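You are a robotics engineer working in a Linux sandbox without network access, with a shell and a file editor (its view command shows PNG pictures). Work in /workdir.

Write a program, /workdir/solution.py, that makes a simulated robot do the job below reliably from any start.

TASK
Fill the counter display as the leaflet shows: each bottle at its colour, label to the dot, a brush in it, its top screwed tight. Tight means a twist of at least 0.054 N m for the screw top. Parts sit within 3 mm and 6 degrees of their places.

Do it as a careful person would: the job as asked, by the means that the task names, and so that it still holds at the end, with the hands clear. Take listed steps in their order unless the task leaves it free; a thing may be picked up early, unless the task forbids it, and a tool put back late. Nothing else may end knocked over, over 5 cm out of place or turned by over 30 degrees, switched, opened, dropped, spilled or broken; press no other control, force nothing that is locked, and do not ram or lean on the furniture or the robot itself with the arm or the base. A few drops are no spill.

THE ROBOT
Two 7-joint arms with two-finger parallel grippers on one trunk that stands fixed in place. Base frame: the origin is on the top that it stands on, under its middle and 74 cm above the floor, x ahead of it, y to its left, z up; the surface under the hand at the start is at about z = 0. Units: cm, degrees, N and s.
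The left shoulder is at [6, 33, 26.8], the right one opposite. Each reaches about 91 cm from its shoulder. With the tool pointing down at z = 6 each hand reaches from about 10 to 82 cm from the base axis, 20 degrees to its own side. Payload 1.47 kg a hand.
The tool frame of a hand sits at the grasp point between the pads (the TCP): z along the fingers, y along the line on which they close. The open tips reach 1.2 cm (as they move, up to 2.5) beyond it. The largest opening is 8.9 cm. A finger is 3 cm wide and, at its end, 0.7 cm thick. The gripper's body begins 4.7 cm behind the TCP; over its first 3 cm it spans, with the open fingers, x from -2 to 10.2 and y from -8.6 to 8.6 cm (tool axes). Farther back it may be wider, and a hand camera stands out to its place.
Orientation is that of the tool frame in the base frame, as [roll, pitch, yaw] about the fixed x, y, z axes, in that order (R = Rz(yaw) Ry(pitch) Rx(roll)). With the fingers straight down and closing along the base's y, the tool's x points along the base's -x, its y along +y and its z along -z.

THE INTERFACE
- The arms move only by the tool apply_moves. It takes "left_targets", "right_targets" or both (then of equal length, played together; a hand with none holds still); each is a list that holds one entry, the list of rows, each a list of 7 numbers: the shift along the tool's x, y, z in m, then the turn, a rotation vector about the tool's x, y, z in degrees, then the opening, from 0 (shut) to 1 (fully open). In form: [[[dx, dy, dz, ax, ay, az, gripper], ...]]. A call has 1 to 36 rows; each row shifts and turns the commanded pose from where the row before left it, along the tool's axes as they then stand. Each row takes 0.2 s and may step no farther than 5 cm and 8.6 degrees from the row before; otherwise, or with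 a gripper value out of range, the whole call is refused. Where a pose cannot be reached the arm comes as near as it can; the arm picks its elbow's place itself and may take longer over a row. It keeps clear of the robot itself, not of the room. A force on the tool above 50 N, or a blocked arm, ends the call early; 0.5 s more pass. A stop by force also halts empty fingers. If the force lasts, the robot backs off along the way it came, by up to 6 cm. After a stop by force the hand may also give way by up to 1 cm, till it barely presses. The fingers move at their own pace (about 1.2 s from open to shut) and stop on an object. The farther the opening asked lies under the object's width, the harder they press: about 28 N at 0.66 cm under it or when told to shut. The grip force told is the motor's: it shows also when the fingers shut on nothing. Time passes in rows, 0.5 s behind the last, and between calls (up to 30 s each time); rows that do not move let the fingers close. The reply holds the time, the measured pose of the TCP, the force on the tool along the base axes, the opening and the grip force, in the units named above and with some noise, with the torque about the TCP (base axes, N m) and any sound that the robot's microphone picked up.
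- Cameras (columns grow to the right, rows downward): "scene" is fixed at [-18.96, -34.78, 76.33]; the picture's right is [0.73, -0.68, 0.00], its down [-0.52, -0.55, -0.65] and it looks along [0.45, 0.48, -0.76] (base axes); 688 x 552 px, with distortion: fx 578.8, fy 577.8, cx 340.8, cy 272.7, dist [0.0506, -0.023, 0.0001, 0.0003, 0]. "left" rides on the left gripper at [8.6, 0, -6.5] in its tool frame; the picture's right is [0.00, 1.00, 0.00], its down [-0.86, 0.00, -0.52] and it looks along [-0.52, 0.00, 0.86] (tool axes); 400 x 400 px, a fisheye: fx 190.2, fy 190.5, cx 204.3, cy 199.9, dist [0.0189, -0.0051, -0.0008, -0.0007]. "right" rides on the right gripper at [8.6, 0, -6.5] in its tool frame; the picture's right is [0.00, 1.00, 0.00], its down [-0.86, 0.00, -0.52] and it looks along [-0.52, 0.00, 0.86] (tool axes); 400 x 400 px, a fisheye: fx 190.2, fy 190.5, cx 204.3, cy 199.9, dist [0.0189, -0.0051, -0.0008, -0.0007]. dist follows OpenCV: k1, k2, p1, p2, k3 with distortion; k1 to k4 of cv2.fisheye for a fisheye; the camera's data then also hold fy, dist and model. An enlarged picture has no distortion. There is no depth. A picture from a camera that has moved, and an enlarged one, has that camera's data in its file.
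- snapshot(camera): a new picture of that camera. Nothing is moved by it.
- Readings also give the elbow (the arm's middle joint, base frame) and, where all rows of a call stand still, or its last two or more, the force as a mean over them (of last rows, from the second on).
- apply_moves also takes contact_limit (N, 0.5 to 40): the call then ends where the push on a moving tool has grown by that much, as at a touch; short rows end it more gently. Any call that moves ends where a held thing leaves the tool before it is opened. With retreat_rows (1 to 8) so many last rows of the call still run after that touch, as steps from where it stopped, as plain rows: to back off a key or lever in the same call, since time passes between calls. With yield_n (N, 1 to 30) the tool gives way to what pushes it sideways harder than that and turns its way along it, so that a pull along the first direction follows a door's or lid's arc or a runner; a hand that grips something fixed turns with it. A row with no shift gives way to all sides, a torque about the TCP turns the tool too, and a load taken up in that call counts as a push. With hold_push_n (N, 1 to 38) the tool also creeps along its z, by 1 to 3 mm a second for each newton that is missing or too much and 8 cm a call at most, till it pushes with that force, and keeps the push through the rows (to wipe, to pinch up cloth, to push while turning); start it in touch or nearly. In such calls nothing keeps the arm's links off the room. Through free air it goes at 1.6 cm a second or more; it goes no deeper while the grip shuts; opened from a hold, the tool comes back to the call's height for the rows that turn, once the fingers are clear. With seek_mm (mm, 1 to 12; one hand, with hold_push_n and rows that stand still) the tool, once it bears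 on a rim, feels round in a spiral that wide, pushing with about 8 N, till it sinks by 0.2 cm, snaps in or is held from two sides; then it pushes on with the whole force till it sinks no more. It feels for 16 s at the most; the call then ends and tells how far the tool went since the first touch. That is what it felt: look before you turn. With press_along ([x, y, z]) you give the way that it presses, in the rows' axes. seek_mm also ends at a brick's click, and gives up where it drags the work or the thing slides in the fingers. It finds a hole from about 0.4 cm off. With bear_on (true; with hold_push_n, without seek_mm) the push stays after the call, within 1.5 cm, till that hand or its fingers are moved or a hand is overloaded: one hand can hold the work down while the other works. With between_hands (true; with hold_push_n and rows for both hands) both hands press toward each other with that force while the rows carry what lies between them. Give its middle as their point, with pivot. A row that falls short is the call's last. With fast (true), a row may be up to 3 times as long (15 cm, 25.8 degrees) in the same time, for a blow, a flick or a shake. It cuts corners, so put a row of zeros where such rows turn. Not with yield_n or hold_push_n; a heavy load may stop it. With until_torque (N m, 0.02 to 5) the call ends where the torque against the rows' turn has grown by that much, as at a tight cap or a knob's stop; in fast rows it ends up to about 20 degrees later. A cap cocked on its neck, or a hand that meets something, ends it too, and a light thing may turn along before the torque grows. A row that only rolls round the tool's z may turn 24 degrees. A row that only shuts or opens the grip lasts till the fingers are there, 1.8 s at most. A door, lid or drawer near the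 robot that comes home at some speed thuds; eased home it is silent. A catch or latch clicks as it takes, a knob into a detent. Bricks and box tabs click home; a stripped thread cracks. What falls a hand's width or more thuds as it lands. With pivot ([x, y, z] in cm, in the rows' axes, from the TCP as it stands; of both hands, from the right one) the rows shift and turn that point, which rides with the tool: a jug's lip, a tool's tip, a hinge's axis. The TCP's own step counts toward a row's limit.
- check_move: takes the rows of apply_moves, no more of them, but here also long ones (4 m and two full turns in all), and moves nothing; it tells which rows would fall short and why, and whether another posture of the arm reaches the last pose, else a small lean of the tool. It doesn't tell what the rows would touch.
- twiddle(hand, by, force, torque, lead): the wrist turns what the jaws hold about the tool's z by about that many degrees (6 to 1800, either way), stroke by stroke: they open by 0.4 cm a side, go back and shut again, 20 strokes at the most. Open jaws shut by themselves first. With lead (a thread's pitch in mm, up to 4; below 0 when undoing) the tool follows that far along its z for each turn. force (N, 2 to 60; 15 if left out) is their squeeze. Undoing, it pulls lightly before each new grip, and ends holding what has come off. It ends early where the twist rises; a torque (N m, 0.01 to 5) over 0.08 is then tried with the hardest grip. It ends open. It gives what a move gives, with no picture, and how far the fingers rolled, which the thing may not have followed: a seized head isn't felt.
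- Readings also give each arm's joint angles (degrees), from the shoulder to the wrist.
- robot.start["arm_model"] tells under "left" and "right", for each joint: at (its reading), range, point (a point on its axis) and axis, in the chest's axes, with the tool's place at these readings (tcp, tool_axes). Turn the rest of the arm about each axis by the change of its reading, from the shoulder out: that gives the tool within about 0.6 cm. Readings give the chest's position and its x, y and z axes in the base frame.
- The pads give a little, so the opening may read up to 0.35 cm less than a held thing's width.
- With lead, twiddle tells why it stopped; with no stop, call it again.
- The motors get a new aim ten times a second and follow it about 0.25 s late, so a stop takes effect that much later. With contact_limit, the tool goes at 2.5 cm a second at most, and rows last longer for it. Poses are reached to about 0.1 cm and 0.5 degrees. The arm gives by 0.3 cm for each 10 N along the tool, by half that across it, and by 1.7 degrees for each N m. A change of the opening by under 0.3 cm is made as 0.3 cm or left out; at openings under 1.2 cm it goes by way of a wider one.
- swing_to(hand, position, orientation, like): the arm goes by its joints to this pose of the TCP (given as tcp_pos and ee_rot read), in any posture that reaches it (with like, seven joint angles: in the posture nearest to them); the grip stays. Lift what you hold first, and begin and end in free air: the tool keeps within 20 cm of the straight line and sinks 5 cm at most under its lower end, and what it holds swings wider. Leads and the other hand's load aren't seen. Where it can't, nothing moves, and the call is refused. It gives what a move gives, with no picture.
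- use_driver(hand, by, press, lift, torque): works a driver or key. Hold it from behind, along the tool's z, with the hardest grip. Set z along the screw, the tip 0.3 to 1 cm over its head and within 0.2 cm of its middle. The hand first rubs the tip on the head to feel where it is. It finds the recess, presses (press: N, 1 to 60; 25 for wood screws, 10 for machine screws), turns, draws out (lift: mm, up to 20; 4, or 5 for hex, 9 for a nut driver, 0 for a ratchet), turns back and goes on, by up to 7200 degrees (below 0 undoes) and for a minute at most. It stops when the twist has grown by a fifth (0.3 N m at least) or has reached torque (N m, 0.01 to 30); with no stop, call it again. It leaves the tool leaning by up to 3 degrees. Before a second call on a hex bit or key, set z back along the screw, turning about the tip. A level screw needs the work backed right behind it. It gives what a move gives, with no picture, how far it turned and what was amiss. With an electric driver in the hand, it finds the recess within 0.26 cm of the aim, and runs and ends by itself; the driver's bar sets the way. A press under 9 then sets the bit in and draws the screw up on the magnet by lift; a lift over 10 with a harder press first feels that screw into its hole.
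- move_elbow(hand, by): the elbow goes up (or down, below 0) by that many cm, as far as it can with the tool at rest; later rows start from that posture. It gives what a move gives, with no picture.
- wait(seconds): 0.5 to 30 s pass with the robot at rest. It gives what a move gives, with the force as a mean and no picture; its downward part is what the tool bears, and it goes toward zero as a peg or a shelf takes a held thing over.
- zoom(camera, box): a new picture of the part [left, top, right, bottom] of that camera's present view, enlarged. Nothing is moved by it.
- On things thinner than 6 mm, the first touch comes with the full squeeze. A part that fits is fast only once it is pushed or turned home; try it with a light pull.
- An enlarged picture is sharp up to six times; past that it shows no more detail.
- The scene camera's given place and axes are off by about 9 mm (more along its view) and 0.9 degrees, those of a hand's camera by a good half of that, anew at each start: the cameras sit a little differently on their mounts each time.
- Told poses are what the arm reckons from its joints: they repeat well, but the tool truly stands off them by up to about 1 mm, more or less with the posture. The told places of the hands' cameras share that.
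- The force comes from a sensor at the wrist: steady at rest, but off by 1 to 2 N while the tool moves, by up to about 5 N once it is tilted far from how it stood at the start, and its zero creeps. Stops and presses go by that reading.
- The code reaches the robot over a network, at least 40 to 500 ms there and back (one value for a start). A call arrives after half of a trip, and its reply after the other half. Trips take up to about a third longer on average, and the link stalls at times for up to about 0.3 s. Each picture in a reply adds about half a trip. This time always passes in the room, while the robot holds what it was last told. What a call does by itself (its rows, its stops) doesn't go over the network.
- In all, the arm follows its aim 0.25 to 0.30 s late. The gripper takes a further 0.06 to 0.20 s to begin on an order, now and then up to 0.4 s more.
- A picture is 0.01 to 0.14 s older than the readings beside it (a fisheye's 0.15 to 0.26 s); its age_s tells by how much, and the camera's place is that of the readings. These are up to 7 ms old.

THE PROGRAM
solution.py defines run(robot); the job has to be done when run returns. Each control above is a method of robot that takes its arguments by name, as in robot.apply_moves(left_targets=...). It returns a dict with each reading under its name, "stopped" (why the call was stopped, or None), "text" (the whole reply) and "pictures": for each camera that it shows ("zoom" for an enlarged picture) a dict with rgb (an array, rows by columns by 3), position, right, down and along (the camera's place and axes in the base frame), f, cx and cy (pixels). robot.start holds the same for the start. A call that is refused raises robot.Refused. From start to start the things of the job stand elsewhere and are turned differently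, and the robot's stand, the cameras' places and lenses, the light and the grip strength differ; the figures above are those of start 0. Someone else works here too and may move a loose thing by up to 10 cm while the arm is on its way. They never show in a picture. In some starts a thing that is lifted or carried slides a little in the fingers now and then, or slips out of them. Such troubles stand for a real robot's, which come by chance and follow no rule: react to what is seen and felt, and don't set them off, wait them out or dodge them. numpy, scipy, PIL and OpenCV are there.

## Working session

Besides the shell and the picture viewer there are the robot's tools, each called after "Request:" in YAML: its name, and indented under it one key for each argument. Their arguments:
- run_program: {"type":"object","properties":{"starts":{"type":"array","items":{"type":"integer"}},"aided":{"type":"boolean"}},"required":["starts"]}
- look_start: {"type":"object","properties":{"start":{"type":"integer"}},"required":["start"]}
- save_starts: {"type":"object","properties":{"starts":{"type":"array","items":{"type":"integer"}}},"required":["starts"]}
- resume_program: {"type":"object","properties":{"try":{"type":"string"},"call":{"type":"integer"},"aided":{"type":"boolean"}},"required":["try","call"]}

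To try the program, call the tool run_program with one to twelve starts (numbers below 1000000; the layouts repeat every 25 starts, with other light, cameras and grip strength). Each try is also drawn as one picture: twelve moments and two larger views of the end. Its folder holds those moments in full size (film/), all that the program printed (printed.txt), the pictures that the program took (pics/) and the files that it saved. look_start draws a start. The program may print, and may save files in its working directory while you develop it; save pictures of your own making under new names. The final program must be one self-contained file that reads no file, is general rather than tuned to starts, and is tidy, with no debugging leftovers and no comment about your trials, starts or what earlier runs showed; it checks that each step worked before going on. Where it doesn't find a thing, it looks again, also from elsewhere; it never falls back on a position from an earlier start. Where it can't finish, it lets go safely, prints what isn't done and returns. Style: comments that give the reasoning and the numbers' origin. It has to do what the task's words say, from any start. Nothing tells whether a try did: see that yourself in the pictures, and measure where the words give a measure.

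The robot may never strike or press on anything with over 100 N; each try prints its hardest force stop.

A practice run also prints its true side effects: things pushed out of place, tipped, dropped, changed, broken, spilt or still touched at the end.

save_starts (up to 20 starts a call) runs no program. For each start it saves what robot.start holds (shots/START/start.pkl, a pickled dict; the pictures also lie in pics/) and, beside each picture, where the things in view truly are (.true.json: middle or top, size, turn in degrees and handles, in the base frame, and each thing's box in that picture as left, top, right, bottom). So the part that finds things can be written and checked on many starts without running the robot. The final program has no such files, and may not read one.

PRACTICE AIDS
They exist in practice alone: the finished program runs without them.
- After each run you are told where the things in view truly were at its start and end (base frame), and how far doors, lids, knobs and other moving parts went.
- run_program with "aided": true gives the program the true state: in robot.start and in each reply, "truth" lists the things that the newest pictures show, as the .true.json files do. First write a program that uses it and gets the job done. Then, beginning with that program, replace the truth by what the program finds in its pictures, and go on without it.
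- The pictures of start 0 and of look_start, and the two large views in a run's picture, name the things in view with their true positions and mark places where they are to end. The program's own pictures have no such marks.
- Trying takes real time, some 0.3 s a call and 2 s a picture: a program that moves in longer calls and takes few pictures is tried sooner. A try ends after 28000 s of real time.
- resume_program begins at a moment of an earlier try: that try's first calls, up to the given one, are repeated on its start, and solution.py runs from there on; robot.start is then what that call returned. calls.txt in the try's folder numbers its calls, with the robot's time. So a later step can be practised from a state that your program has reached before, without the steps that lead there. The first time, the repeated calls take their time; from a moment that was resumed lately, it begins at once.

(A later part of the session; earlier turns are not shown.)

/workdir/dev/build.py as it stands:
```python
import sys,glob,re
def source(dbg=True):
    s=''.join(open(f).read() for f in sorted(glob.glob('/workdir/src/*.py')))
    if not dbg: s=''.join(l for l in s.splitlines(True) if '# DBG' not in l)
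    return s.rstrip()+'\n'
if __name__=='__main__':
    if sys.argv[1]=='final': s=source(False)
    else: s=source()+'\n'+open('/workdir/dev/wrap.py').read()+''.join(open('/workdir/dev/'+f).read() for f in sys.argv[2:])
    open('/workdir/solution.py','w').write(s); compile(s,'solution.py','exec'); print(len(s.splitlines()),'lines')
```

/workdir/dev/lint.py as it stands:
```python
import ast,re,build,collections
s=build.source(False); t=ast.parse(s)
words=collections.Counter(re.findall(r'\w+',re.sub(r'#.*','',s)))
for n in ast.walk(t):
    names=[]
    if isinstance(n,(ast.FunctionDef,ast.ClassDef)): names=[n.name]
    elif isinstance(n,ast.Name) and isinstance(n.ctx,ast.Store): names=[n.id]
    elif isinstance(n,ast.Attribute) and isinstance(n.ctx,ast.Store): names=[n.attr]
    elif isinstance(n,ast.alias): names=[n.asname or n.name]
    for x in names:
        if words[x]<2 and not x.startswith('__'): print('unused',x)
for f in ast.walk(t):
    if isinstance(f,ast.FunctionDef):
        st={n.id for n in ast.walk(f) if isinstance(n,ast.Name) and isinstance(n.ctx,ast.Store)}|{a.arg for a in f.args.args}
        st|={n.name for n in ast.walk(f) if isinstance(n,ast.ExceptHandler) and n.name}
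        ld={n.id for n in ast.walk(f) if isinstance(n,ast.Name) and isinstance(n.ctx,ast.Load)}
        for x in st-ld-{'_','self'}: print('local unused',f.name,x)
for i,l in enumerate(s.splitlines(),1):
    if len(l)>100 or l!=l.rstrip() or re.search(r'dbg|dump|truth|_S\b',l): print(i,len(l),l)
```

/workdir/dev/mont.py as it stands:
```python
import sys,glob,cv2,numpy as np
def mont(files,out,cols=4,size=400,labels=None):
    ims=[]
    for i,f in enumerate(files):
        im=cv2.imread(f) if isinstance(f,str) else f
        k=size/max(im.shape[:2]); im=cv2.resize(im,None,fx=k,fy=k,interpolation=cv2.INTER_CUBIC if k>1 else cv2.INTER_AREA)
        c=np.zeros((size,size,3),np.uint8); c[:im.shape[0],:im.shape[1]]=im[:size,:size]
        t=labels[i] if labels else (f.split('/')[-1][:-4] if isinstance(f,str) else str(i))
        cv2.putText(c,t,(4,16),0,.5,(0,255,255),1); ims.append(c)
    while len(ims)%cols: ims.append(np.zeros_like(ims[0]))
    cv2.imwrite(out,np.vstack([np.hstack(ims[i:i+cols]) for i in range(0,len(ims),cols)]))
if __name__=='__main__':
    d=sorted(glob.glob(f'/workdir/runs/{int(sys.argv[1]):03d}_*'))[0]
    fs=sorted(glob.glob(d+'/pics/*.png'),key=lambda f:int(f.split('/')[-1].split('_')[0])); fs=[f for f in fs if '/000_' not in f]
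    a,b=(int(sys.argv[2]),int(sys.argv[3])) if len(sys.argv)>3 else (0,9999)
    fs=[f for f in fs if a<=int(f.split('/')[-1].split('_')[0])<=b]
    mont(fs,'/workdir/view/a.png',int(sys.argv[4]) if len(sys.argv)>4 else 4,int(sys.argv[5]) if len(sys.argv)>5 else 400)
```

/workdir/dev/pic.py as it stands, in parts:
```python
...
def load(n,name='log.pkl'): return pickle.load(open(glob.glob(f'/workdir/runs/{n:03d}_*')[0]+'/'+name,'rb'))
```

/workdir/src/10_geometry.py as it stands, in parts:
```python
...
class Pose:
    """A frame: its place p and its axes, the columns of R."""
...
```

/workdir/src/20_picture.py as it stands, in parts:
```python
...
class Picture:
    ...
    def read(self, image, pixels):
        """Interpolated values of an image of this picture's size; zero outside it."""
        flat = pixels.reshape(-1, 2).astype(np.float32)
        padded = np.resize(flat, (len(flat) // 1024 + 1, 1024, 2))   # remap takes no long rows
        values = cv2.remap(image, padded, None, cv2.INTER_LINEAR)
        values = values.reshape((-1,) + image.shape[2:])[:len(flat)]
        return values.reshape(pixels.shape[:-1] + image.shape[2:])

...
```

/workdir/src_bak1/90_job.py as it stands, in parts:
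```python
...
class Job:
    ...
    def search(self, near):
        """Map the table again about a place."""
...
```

```bash
cd /workdir; grep "REPORT header card" runs/05[4-9]*/trace.txt runs/06[14]*/trace.txt | sed 's/runs.//; s/.trace.txt:[0-9]* REPORT header card//' | awk '{printf "%s %s %s %s %s %s | ", $1,$2,$3,$4,$5,$6; if (NR%3==0) print ""}'; echo; grep -n "card\|wall\|level\|corner\|pressed" runs/064_start437/trace.txt | tail -22 | cut -c1-200; grep -B3 -A12 "get tight" runs/064_start433/trace.txt | cut -c1-220
```

```text
054_start325 (-0.1 0.1 z6.3 y0 t0) | 054_start326 (0.0 0.3 z6.3 y0 t2) | 054_start327 (0.1 0.1 z6.3 y0 t0) | 
054_start328 (0.0 0.1 z6.3 y0 t0) | 054_start329 (-0.1 0.0 z6.3 y0 t0) | 054_start330 (-0.1 0.0 z6.3 y0 t0) | 
054_start331 (0.0 0.1 z6.3 y0 t0) | 054_start332 (0.0 0.1 z6.3 y0 t0) | 054_start333 (-0.1 0.1 z6.3 y0 t0) | 
054_start334 (-0.0 0.2 z6.3 y0 t0) | 054_start335 (-0.1 0.1 z6.3 y1 t0) | 054_start336 (0.0 0.1 z6.3 y0 t0) | 
057_start337 (0.0 0.1 z6.3 y0 t0) | 057_start338 (-0.0 0.1 z6.3 y0 t0) | 057_start339 (-0.1 0.0 z6.3 y0 t0) | 
057_start340 (0.0 -0.0 z6.3 y0 t0) | 057_start341 (0.0 0.1 z6.3 y0 t0) | 057_start342 (0.0 -0.0 z6.3 y0 t0) | 
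057_start343 (-0.1 -0.0 z6.3 y0 t0) | 057_start344 (-0.0 -0.0 z6.3 y0 t0) | 057_start345 (-0.0 0.1 z6.3 y0 t0) | 
057_start346 (0.0 0.1 z6.3 y0 t0) | 057_start347 (-0.0 0.1 z6.3 y0 t0) | 057_start348 (0.0 0.1 z6.3 y0 t0) | 
059_start408 (-0.0 0.3 z6.3 y0 t2) | 059_start410 (-0.0 0.2 z6.3 y0 t0) | 061_start412 (0.0 0.1 z6.3 y0 t0) | 
061_start413 (-0.0 0.1 z6.3 y0 t0) | 061_start414 (-0.0 0.1 z6.3 y0 t0) | 061_start415 (0.0 0.1 z6.3 y0 t0) | 
061_start416 (0.1 0.1 z6.3 y0 t0) | 061_start417 (0.0 0.1 z6.3 y0 t0) | 061_start418 (0.0 0.1 z6.3 y0 t0) | 
061_start419 (-0.1 0.0 z6.3 y0 t0) | 061_start420 (-0.1 0.2 z6.3 y0 t0) | 061_start421 (0.1 0.2 z6.3 y0 t0) | 
061_start422      | 061_start423 (0.0 0.0 z6.3 y0 t0) | 064_start426 (0.1 0.1 z6.3 y0 t0) | 
064_start428 (-0.0 0.1 z6.3 y0 t0) | 064_start429 (-0.0 0.2 z6.3 y0 t0) | 064_start430 (-0.0 0.1 z6.3 y0 t0) | 
064_start431 (0.0 0.1 z6.3 y0 t0) | 064_start432 (-0.1 -0.0 z6.3 y0 t0) | 064_start433 (-0.1 0.1 z6.3 y0 t0) | 
064_start434 (0.1 0.2 z6.3 y-1 t0) | 064_start435 (-0.1 0.1 z6.3 y0 t0) | 064_start436 (0.0 0.1 z6.3 y0 t0) | 
064_start437 (0.0 0.4 z6.3 y0 t3) | 064_start438 (-0.0 0.1 z6.3 y0 t0) | 
42:328   pressed -0.28 [-1.2  4.7  7.5]
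102:571   pressed -0.32 [-1.4 -2.7  8.2]
193:939   pressed -0.9 [-0.4 -0.9  6.7]
224:1105   pressed -0.87 [-0.3 -1.9  7.5]
264:1324   pressed -0.88 [-0.8 -1.7  8.1]
286:1449   pressed -0.88 [-3.1 -2.5  5.8]
309:1578   pressed -0.85 [-1.6 -0.2  8.5]
378:1866   pressed -0.92 [-0.4 -1.3  8.7]
394:1977 TAKE card 0 [ 32.22 -47.48   6.1 ] right lean 0.03 [-29. -31.   0. 153.   0.  58.  61.]
395:1992 confirm card 0.98 [-0.21 -0.16  0.  ] 0.97 0.91
397:1999 gripped card right 0.16 [0.01 0.03 0.01]
401:2022 card heights {np.float64(-1.0): np.float64(-0.0027148446269453785), np.float64(1.0): np.float64(-0.037026635931237006)} -0.12
402:2025 corner 0.0 [6.5  0.06 0.01]
403:2031 corner -0.03 [ 6.46 -0.02 -0.56]
404:2036 wall 0.06 [ 7.94  0.   -0.53] [-0.2 -0.4 -0.1]
405:2038   pressed [-0.5  0.8  1.3] [ 0.36  0.04 -0.07]
406:2041 level 0.12 0 [ 8.05 -0.02 -0.54] [-7.95 -0.06 -0.5 ] [ 0.   0.5 -0.7] [0.48 0.   0.  ]
407:2045 card down 0.0 -0.0 [ 0.  -1.5  0.4] [0.31 0.06 0.01]
408:2049 DONE card 1 (array([ 0.3 , -0.04,  0.  ]), -90.0, 3)
412:2060 REPORT header card (0.0 0.4 z6.3 y0 t3)
924   back 134.87 -0.06 [-0.4 -1.3 -0.2] -0.52
929   TEXT apply_moves ['stopped in row 11 (left hand): the torque grew by the amount asked; the commanded pose is now the measured one']
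937 screw tight 454.89 [0.   0.07 0.06 0.07 0.07 0.09]
945 TROUBLE a top doesn't get tight
950 marks top [2.27  nan]
950 plan shift 2.3
950 TAKE top 1 [29.31 25.48  0.95] left lean 90.0 [ 18. -34.   0. 171.   0.  43.   6.]
960 confirm top 0.92 [-0.04  0.06  0.  ] 0.65 0.86
960   TEXT check_move ['every row is in reach']
966 gripped top left 1.89 [-0.03 -0.   -0.04]
967 PUT shift 2.3 [29.61 -2.45  0.95] [ 59.   3.   0. 137.  -0.  40.  77.]
974   TEXT check_move ['every row is in reach']
980 set down top 0.0 [-0.2 -1.4  0.4]
984 plan home 2.3
984 TAKE top 1 [28.   -3.    0.95] left lean 58.0 [ 95.   7. -16. 136. -41.  49. -52.]
992 confirm top 0.94 [ 0.17 -0.14  0.  ] 0.28 0.47
```

```bash
cd /workdir/dev; cat > z1.py <<'EOF'
from env import *
import re,os
rows=[]
for d in sorted(glob.glob('/workdir/runs/0[4-6]*')):
    if not os.path.exists(d+'/trace.txt'): continue
    T=open(d+'/trace.txt').read()
    m=re.search(r'REPORT header card \(([-\d.]+) ([-\d.]+) z([\d.]+) y(-?\d+) t(\d+)',T)
    if not m: continue
    L=pickle.load(open(d+'/log.pkl','rb'))['log']
    tr=[t for t in L[-1]['truth'] if t['name']=='header card']; di=[t for t in L[-1]['truth'] if t['name']=='counter display']
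    e=[e for e in L if e['tag']=='carry' and e.get('load') and e['load'][0]=='card']
    if not e or not tr: continue
    e=e[-1]; tool=Pose(*e['tool'])
    c=re.findall(r'\d+ corner ([-\d.]+) \[(.*)\]',T)[-1]; dn=re.findall(r'card down (.*)',T)[-1]
    print(d[-12:],m.groups(),e['side'],'hold',e['load'][2][0,0].round(),'corner',c[1].split()[1],dn, {k:v for k,v in tr[0].items() if k in('tilt',)})
print(tr[0],di[0])
EOF
python3 z1.py | cut -c1-200 | sort -k3 | tail -75
```

```text
061_start418 ('0.0', '0.1', '6.3', '0', '0') left hold -1.0 corner -0.03 0.0 0.02 [-0.4 -0.1  1. ] [0.03 0.07 0.04] {'tilt': 0}
045_start233 ('-0.0', '0.1', '6.3', '0', '0') left hold -1.0 corner -0.04 0.0 -0.01 [-0.2 -0.5  3.5] [0.11 0.06 0.03] {'tilt': 0}
054_start325 ('-0.1', '0.1', '6.3', '0', '0') left hold -1.0 corner -0.04 0.0 0.0 [-0.8 -0.1  1.7] [ 0.02  0.01 -0.01] {'tilt': 0}
048_start256 ('0.0', '0.1', '6.3', '0', '0') left hold -1.0 corner -0.04 0.0 0.03 [-0.3 -1.6 -0.9] [ 0.15 -0.01  0.01] {'tilt': 0}
057_start346 ('0.0', '0.1', '6.3', '0', '0') left hold -1.0 corner -0.05 0.0 -0.01 [-0.6 -0.5  0.8] [ 0.08  0.12 -0.03] {'tilt': 0}
057_start345 ('-0.0', '0.1', '6.3', '0', '0') left hold -1.0 corner -0.06 0.0 0.0 [-1.1  0.   1.1] [ 0.02 -0.12 -0.01] {'tilt': 0}
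041_start208 ('-0.1', '0.1', '6.3', '0', '0') left hold -1.0 corner -0.06 0.0 [ 0.9 -0.5  1.6] [-0.04  0.24 -0.01] {'tilt': 0}
045_start229 ('-0.1', '0.1', '6.3', '0', '0') left hold -1.0 corner -0.07 0.0 0.02 [-0.2  0.6  0.7] [-0.04 -0.03  0.02] {'tilt': 0}
054_start333 ('-0.1', '0.1', '6.3', '0', '0') left hold -1.0 corner -0.07 0.0 0.02 [0.6 0.5 0.2] [-0.04  0.04  0.  ] {'tilt': 0}
045_start243 ('-0.1', '0.1', '6.3', '0', '0') left hold -1.0 corner 0.04 0.0 0.01 [-0.4  0.3  0.6] [-0.3  -0.05 -0.01] {'tilt': 0}
064_start431 ('0.0', '0.1', '6.3', '0', '0') left hold -1.0 corner 0.04 0.0 0.02 [ 1.2 -1.3  0.8] [0.1  0.19 0.  ] {'tilt': 0}
042_start207 ('0.0', '0.1', '6.3', '0', '0') left hold -1.0 corner 0.04 0.0 0.03 [ 0.4 -0.6  0.8] [ 0.06  0.09 -0.01] {'tilt': 0}
041_start200 ('-0.1', '0.1', '6.3', '0', '0') left hold -1.0 corner 0.04 0.02 [ 0.2 -0.1  0.7] [ 0.03  0.07 -0.02] {'tilt': 0}
064_start436 ('0.0', '0.1', '6.3', '0', '0') left hold 1.0 corner -0. 0.0 -0.0 [-0.7 -0.5  0.5] [0.18 0.08 0.08] {'tilt': 0}
054_start336 ('0.0', '0.1', '6.3', '0', '0') left hold 1.0 corner -0.03 0.0 -0.01 [ 0.2 -0.1  0.7] [ 0.    0.02 -0.01] {'tilt': 0}
045_start211 ('0.0', '0.1', '6.3', '0', '0') left hold 1.0 corner -0.04 0.0 -0.01 [-0.5  0.2  0.1] [ 0.09 -0.01 -0.05] {'tilt': 0}
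/053_start20 ('-0.0', '0.1', '6.3', '0', '0') left hold 1.0 corner -0.05 0.0 0.01 [-0.5  0.1  1. ] [ 0.   -0.06  0.01] {'tilt': 0}
042_start217 ('0.0', '0.1', '6.3', '0', '0') left hold 1.0 corner 0. 0.0 0.19 [-1.5  0.5 -0.7] [-0.1   0.07 -0.01] {'tilt': 0}
061_start417 ('0.0', '0.1', '6.3', '0', '0') left hold 1.0 corner 0.02 0.0 0.02 [ 0.2 -0.3  0.7] [0.02 0.14 0.  ] {'tilt': 0}
061_start414 ('-0.0', '0.1', '6.3', '0', '0') left hold 1.0 corner 0.03 0.06 -0.01 [-0.5 -0.2  1.4] [ 0.02 -0.04  0.02] {'tilt': 0}
s/051_start5 ('0.1', '0.1', '6.3', '0', '0') left hold 1.0 corner 0.06 0.0 0.0 [0.  0.7 0.7] [-0.07  0.03 -0.01] {'tilt': 0}
045_start247 ('-0.0', '0.1', '6.3', '0', '0') right hold -1.0 corner -0.01 0.0 -0.01 [ 0.2 -0.1  1.2] [-0.04 -0.07 -0.01] {'tilt': 0}
041_start163 ('0.1', '0.1', '6.3', '0', '0') right hold -1.0 corner -0.02 0.04 [-1.1  0.5  0.9] [-0.08 -0.03 -0.09] {'tilt': 0}
061_start413 ('-0.0', '0.1', '6.3', '0', '0') right hold -1.0 corner -0.03 0.0 -0.02 [ 0.2 -0.3  1. ] [-0.03  0.08  0.02] {'tilt': 0}
057_start347 ('-0.0', '0.1', '6.3', '0', '0') right hold -1.0 corner -0.03 0.0 0.02 [-0.5  0.3 -0.5] [-0.09 -0.01  0.03] {'tilt': 0}
064_start438 ('-0.0', '0.1', '6.3', '0', '0') right hold -1.0 corner -0.09 0.0 0.0 [-0.5 -0.5  0.3] [ 0.04 -0.1   0.01] {'tilt': 0}
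048_start254 ('-0.1', '0.1', '6.3', '0', '0') right hold -1.0 corner 0. 0.0 -0.02 [-0.1 -0.2  1. ] [ 0.   -0.01  0.  ] {'tilt': 0}
064_start430 ('-0.0', '0.1', '6.3', '0', '0') right hold -1.0 corner 0. 0.0 0.01 [0.1 0.7 0.3] [-0.16 -0.1   0.  ] {'tilt': 0}
064_start435 ('-0.1', '0.1', '6.3', '0', '0') right hold -1.0 corner 0. 0.0 0.06 [ 0.5 -1.2 -0.4] [-0.05  0.02  0.05] {'tilt': 0}
057_start348 ('0.0', '0.1', '6.3', '0', '0') right hold -1.0 corner 0.02 0.0 -0.01 [ 0.  -0.7  0.4] [0.02 0.01 0.01] {'tilt': 0}
057_start338 ('-0.0', '0.1', '6.3', '0', '0') right hold -1.0 corner 0.03 0.0 0.01 [ 0.8 -0.9  0.1] [0.02 0.13 0.03] {'tilt': 0}
s/051_start1 ('0.1', '0.1', '6.3', '0', '0') right hold 1.0 corner -0. 0.0 -0.0 [-0.3 -0.1  1.1] [ 0.09 -0.01  0.  ] {'tilt': 0}
064_start426 ('0.1', '0.1', '6.3', '0', '0') right hold 1.0 corner -0. 0.0 0.0 [-1.3 -0.6  1.6] [ 0.08 -0.18 -0.01] {'tilt': 0}
041_start212 ('0.1', '0.1', '6.3', '0', '0') right hold 1.0 corner -0. 0.04 [0.6 0.4 1.4] [ 0.2   0.01 -0.03] {'tilt': 0}
041_start201 ('0.1', '0.1', '6.3', '0', '0') right hold 1.0 corner -0.01 0.01 [1.1 0.3 1.6] [-0.01  0.17  0.06] {'tilt': 0}
048_start253 ('0.1', '0.1', '6.3', '0', '0') right hold 1.0 corner -0.03 0.0 0.0 [-0.7  0.7  0.9] [-0.12 -0.04  0.03] {'tilt': 0}
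057_start337 ('0.0', '0.1', '6.3', '0', '0') right hold 1.0 corner -0.03 0.0 0.01 [-0.7  0.3 -0.3] [ 0.01 -0.04  0.04] {'tilt': 0}
048_start241 ('0.0', '0.1', '6.3', '0', '0') right hold 1.0 corner -0.03 0.06 0.05 [-0.1 -1.7  0.6] [0.11 0.   0.11] {'tilt': 0}
057_start341 ('0.0', '0.1', '6.3', '0', '0') right hold 1.0 corner -0.04 0.0 0.01 [ 0.2 -0.2  1.5] [0.03 0.18 0.  ] {'tilt': 0}
061_start416 ('0.1', '0.1', '6.3', '0', '0') right hold 1.0 corner -0.04 0.0 0.01 [-0.2 -0.1  0.5] [-0.02 -0.01  0.01] {'tilt': 0}
061_start412 ('0.0', '0.1', '6.3', '0', '0') right hold 1.0 corner -0.06 0.0 -0.0 [0.4 0.8 0.3] [-0.12  0.02 -0.01] {'tilt': 0}
064_start428 ('-0.0', '0.1', '6.3', '0', '0') right hold 1.0 corner -0.06 0.0 0.02 [-0.7 -0.1  0.6] [-0.01 -0.06  0.  ] {'tilt': 0}
s/052_start7 ('0.0', '0.1', '6.3', '0', '0') right hold 1.0 corner 0.01 0.0 0.04 [-0.3  0.9  0.2] [ 0.01 -0.09  0.  ] {'tilt': 0}
041_start202 ('0.1', '0.1', '6.3', '0', '0') right hold 1.0 corner 0.01 0.03 [-0.7  0.3  0.5] [ 0.   -0.05  0.01] {'tilt': 0}
045_start241 ('0.1', '0.1', '6.3', '0', '0') right hold 1.0 corner 0.02 0.0 -0.01 [ 0.2 -1.3  0.7] [0.11 0.13 0.02] {'tilt': 0}
/052_start17 ('0.0', '0.1', '6.3', '0', '0') right hold 1.0 corner 0.04 0.0 0.01 [0.1 0.2 0.7] [-0.11  0.03  0.02] {'tilt': 0}
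061_start415 ('0.0', '0.1', '6.3', '0', '0') right hold 1.0 corner 0.05 0.0 -0.01 [-0.2 -0.8  1.6] [0.16 0.05 0.04] {'tilt': 0}
054_start328 ('0.0', '0.1', '6.3', '0', '0') right hold 1.0 corner 0.06 0.0 0.02 [-0.1  0.1  1.4] [-0.08 -0.02  0.  ] {'tilt': 0}
054_start327 ('0.1', '0.1', '6.3', '0', '0') right hold 1.0 corner 0.07 0.0 0.04 [ 0.9 -0.5  0.3] [0.15 0.21 0.04] {'tilt': 0}
048_start224 ('0.1', '0.1', '6.3', '0', '0') right hold 1.0 corner 0.09 0.0 -0.01 [-0.8  1.2  1. ] [-0.16 -0.04  0.  ] {'tilt': 0}
048_start250 ('-0.1', '0.1', '6.3', '1', '0') left hold -1.0 corner -0.06 0.0 -0.0 [-1.7  0.4  1.1] [-0.04 -0.18  0.01] {'tilt': 0}
042_start220 ('-0.1', '0.1', '6.3', '1', '0') left hold -1.0 corner -0.06 0.0 0.01 [ 0.6 -0.5 -0.4] [ 0.09  0.19 -0.03] {'tilt': 0}
041_start210 ('-0.0', '0.1', '6.3', '1', '0') right hold -1.0 corner -0.01 0.08 [-0.5 -2.2 -0.2] [ 0.04  0.12 -0.05] {'tilt': 0}
054_start335 ('-0.1', '0.1', '6.3', '1', '0') right hold -1.0 corner -0.04 0.0 0.02 [-0.4 -1.   0. ] [-0.23 -0.02 -0.04] {'tilt': 0}
064_start434 ('0.1', '0.2', '6.3', '-1', '0') left hold -1.0 corner -0.03 0.0 0.02 [ 0.  -0.4 -0.9] [0.06 0.02 0.  ] {'tilt': 0}
054_start334 ('-0.0', '0.2', '6.3', '0', '0') left hold -1.0 corner -0. 0.0 -0.01 [ 0.5 -0.5  0.5] [0.12 0.1  0.04] {'tilt': 0}
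061_start420 ('-0.1', '0.2', '6.3', '0', '0') left hold -1.0 corner -0.06 0.0 0.01 [-2.8 -0.2  1. ] [ 0.12 -0.37  0.  ] {'tilt': 0}
048_start209 ('0.1', '0.2', '6.3', '0', '0') left hold -1.0 corner 0.02 0.06 0.01 [ 0.1 -0.1  0.6] [ 0.17 -0.05  0.  ] {'tilt': 0}
041_start205 ('0.1', '0.2', '6.3', '0', '0') left hold 1.0 corner -0. 0.04 [-0.4  0.1  0.4] [-0.13  0.05  0.03] {'tilt': 0}
061_start421 ('0.1', '0.2', '6.3', '0', '0') left hold 1.0 corner 0. 0.0 0.01 [0.2 0.  0.8] [ 0.1   0.07 -0.03] {'tilt': 0}
042_start221 ('0.0', '0.2', '6.3', '0', '0') left hold 1.0 corner 0.03 0.0 0.01 [-1.2 -0.3  0.7] [ 0.04 -0.09 -0.02] {'tilt': 0}
045_start244 ('0.0', '0.2', '6.3', '0', '0') left hold 1.0 corner 0.07 0.0 -0.0 [ 0.1 -1.6 -0.9] [0.04 0.03 0.05] {'tilt': 0}
048_start255 ('0.0', '0.2', '6.3', '0', '0') left hold 1.0 corner 0.09 0.0 0.03 [-0.4 -0.9 -0.3] [ 0.1  -0.01  0.01] {'tilt': 0}
045_start235 ('-0.1', '0.2', '6.3', '0', '0') right hold -1.0 corner -0.01 0.0 -0.0 [0.2 0.  1.1] [-0.13  0.05  0.  ] {'tilt': 0}
059_start410 ('-0.0', '0.2', '6.3', '0', '0') right hold -1.0 corner -0.03 0.0 -0.02 [-0.1  0.6  0.4] [-0.11  0.   -0.05] {'tilt': 0}
064_start429 ('-0.0', '0.2', '6.3', '0', '0') right hold -1.0 corner -0.04 0.0 0.02 [-0.7  0.   0.7] [ 0.04 -0.13  0.08] {'tilt': 0}
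048_start235 ('-0.0', '0.2', '6.3', '0', '0') right hold -1.0 corner 0.01 0.0 0.02 [-0.3  0.4  1.1] [ 0.09  0.02 -0.06] {'tilt': 0}
045_start240 ('0.1', '0.2', '6.3', '0', '0') right hold 1.0 corner -0.04 0.0 0.03 [-1.  -0.8  1.5] [ 0.11 -0.14  0.03] {'tilt': 0}
048_start252 ('-0.0', '0.2', '6.3', '0', '0') right hold 1.0 corner 0.01 0.0 0.01 [-1.4 -1.5 -0.2] [ 0.29 -0.19  0.  ] {'tilt': 0}
045_start237 ('0.0', '0.2', '6.3', '0', '0') right hold 1.0 corner 0.03 0.0 0.0 [-0.2  0.2  0.4] [0.03 0.02 0.02] {'tilt': 0}
/052_start21 ('0.0', '0.2', '6.3', '0', '1') left hold 1.0 corner 0. 0.0 0.0 [0.1 0.8 1.1] [ 0.15  0.05 -0.01] {'tilt': 1}
059_start408 ('-0.0', '0.3', '6.3', '0', '2') left hold -1.0 corner -0.07 0.06 0.04 [-0.3  0.2  0.9] [ 0.03 -0.07 -0.01] {'tilt': 2}
054_start326 ('0.0', '0.3', '6.3', '0', '2') right hold 1.0 corner -0. 0.0 -0.01 [-1.   0.   1.3] [ 0.03 -0.16  0.05] {'tilt': 2}
064_start437 ('0.0', '0.4', '6.3', '0', '3') right hold 1.0 corner -0.02 0.0 -0.0 [ 0.  -1.5  0.4] [0.31 0.06 0.01] {'tilt': 3}
{'name': 'header card', 'centre': [27.4, -0.2, 6.3], 'size': [16.0, 0.2, 11.0], 'yaw': -85.0, 'tilt': 0, 'foot_top_z': [0.8, 11.8]} {'name': 'counter display', 'centre': [23.2, -0.6, 1.1], 'size': [32
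```

```bash
cd /workdir; grep "screw\|TIGHTEN\|  back" runs/064_start433/trace.txt | cut -c1-160 | head -40; grep -h "screw tight" runs/064*/trace.txt | awk '{print int($4)}' | sort -n | tr '\n' ' '
```

```text
857 TIGHTEN left [ 33.  -6.   1. 133.  -7.  66. 158.] 15.0
888   back 135 -0.06 [-0.4 -1.3 -0.4] -0.27
905   back 134.82 -0.06 [-0.4 -1.5 -0.5] -0.44
924   back 134.87 -0.06 [-0.4 -1.3 -0.2] -0.52
937 screw tight 454.89 [0.   0.07 0.06 0.07 0.07 0.09]
1026 TIGHTEN left [ 37. -25.  -0. 152.  -0.  52.  97.] 0.0
1057   back 345 0.0 [-0.1 -0.9 -0.3] -0.32
1081   back 345 0.0 [-0.4 -0.9 -0.3] -0.59
1091 screw tight 719.1 [0.   0.05 0.07 0.08]
1151 TIGHTEN right [  64.    8.   -0.  118.    0.   53. -146.] 0.0
1187   back 345 -0.01 [0.6 0.6 0.1] -0.44
1211   back 345 -0.01 [0.2 0.5 0.4] -0.67
1220 screw tight 717.6 [0.   0.05 0.07 0.09]
1341 TIGHTEN left [ 55. -30.   0. 156.   0.  54. 145.] 0.0
1381   back 345 0.01 [-0.1 -0.7 -0.2] -0.4
1405   back 345 0.0 [ 0.1 -1.  -0.4] -0.66
1413 screw tight 716.1 [0.   0.05 0.08 0.08]
1518 TIGHTEN left [ 65. -30.  -0. 156.  -0.  54. 125.] 0.0
1555   back 345 0.0 [ 0.2 -0.8 -0.3] -0.44
1579   back 345 -0.01 [ 0.2 -0.8 -0.3] -0.61
1588 screw tight 714.1 [0.   0.05 0.07 0.09]
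1689 TIGHTEN left [ 74. -28.  -0. 155.  -0.  53. 134.] 0.0
1726   back 345 0.0 [-0.2 -0.8 -0.2] -0.38
1751   back 345 -0.01 [ 0.1 -1.4 -0.6] -0.63
1760 screw tight 717.3 [0.   0.07 0.08 0.1 ]
1767 TIGHTEN left [ 33.  -6.   1. 133.  -7.  66. 158.] 15.0
1806   back 270 -0.04 [-0.1 -1.2 -0.6] -0.31
1813 screw tight 268.48 [0.   0.06 0.09 0.1 ]
1891 REPORT screw top (-0.1 0.1 z6.7 y114 t0) (-0.1 0.1 z6.7 y96 t0)
268 454 714 714 714 714 714 715 715 716 716 716 716 716 716 716 716 716 716 716 717 717 717 717 717 717 717 717 717 718 718 718 718 718 718 718 718 719 719 719 719 719 719 719 719 719 719 719 719 719 719 719 720 720 720 720 720 720 721 722 722 722 722 722 722 723 723 723 724 724 725 725 739 
```

```bash
cd /workdir/dev; python3 build.py final; python3 lint.py; cp ../solution.py final_065.py; grep -n "dbg\|DBG\|_S\b\|truth" ../solution.py
```

```text
3106 lines
unused run
```

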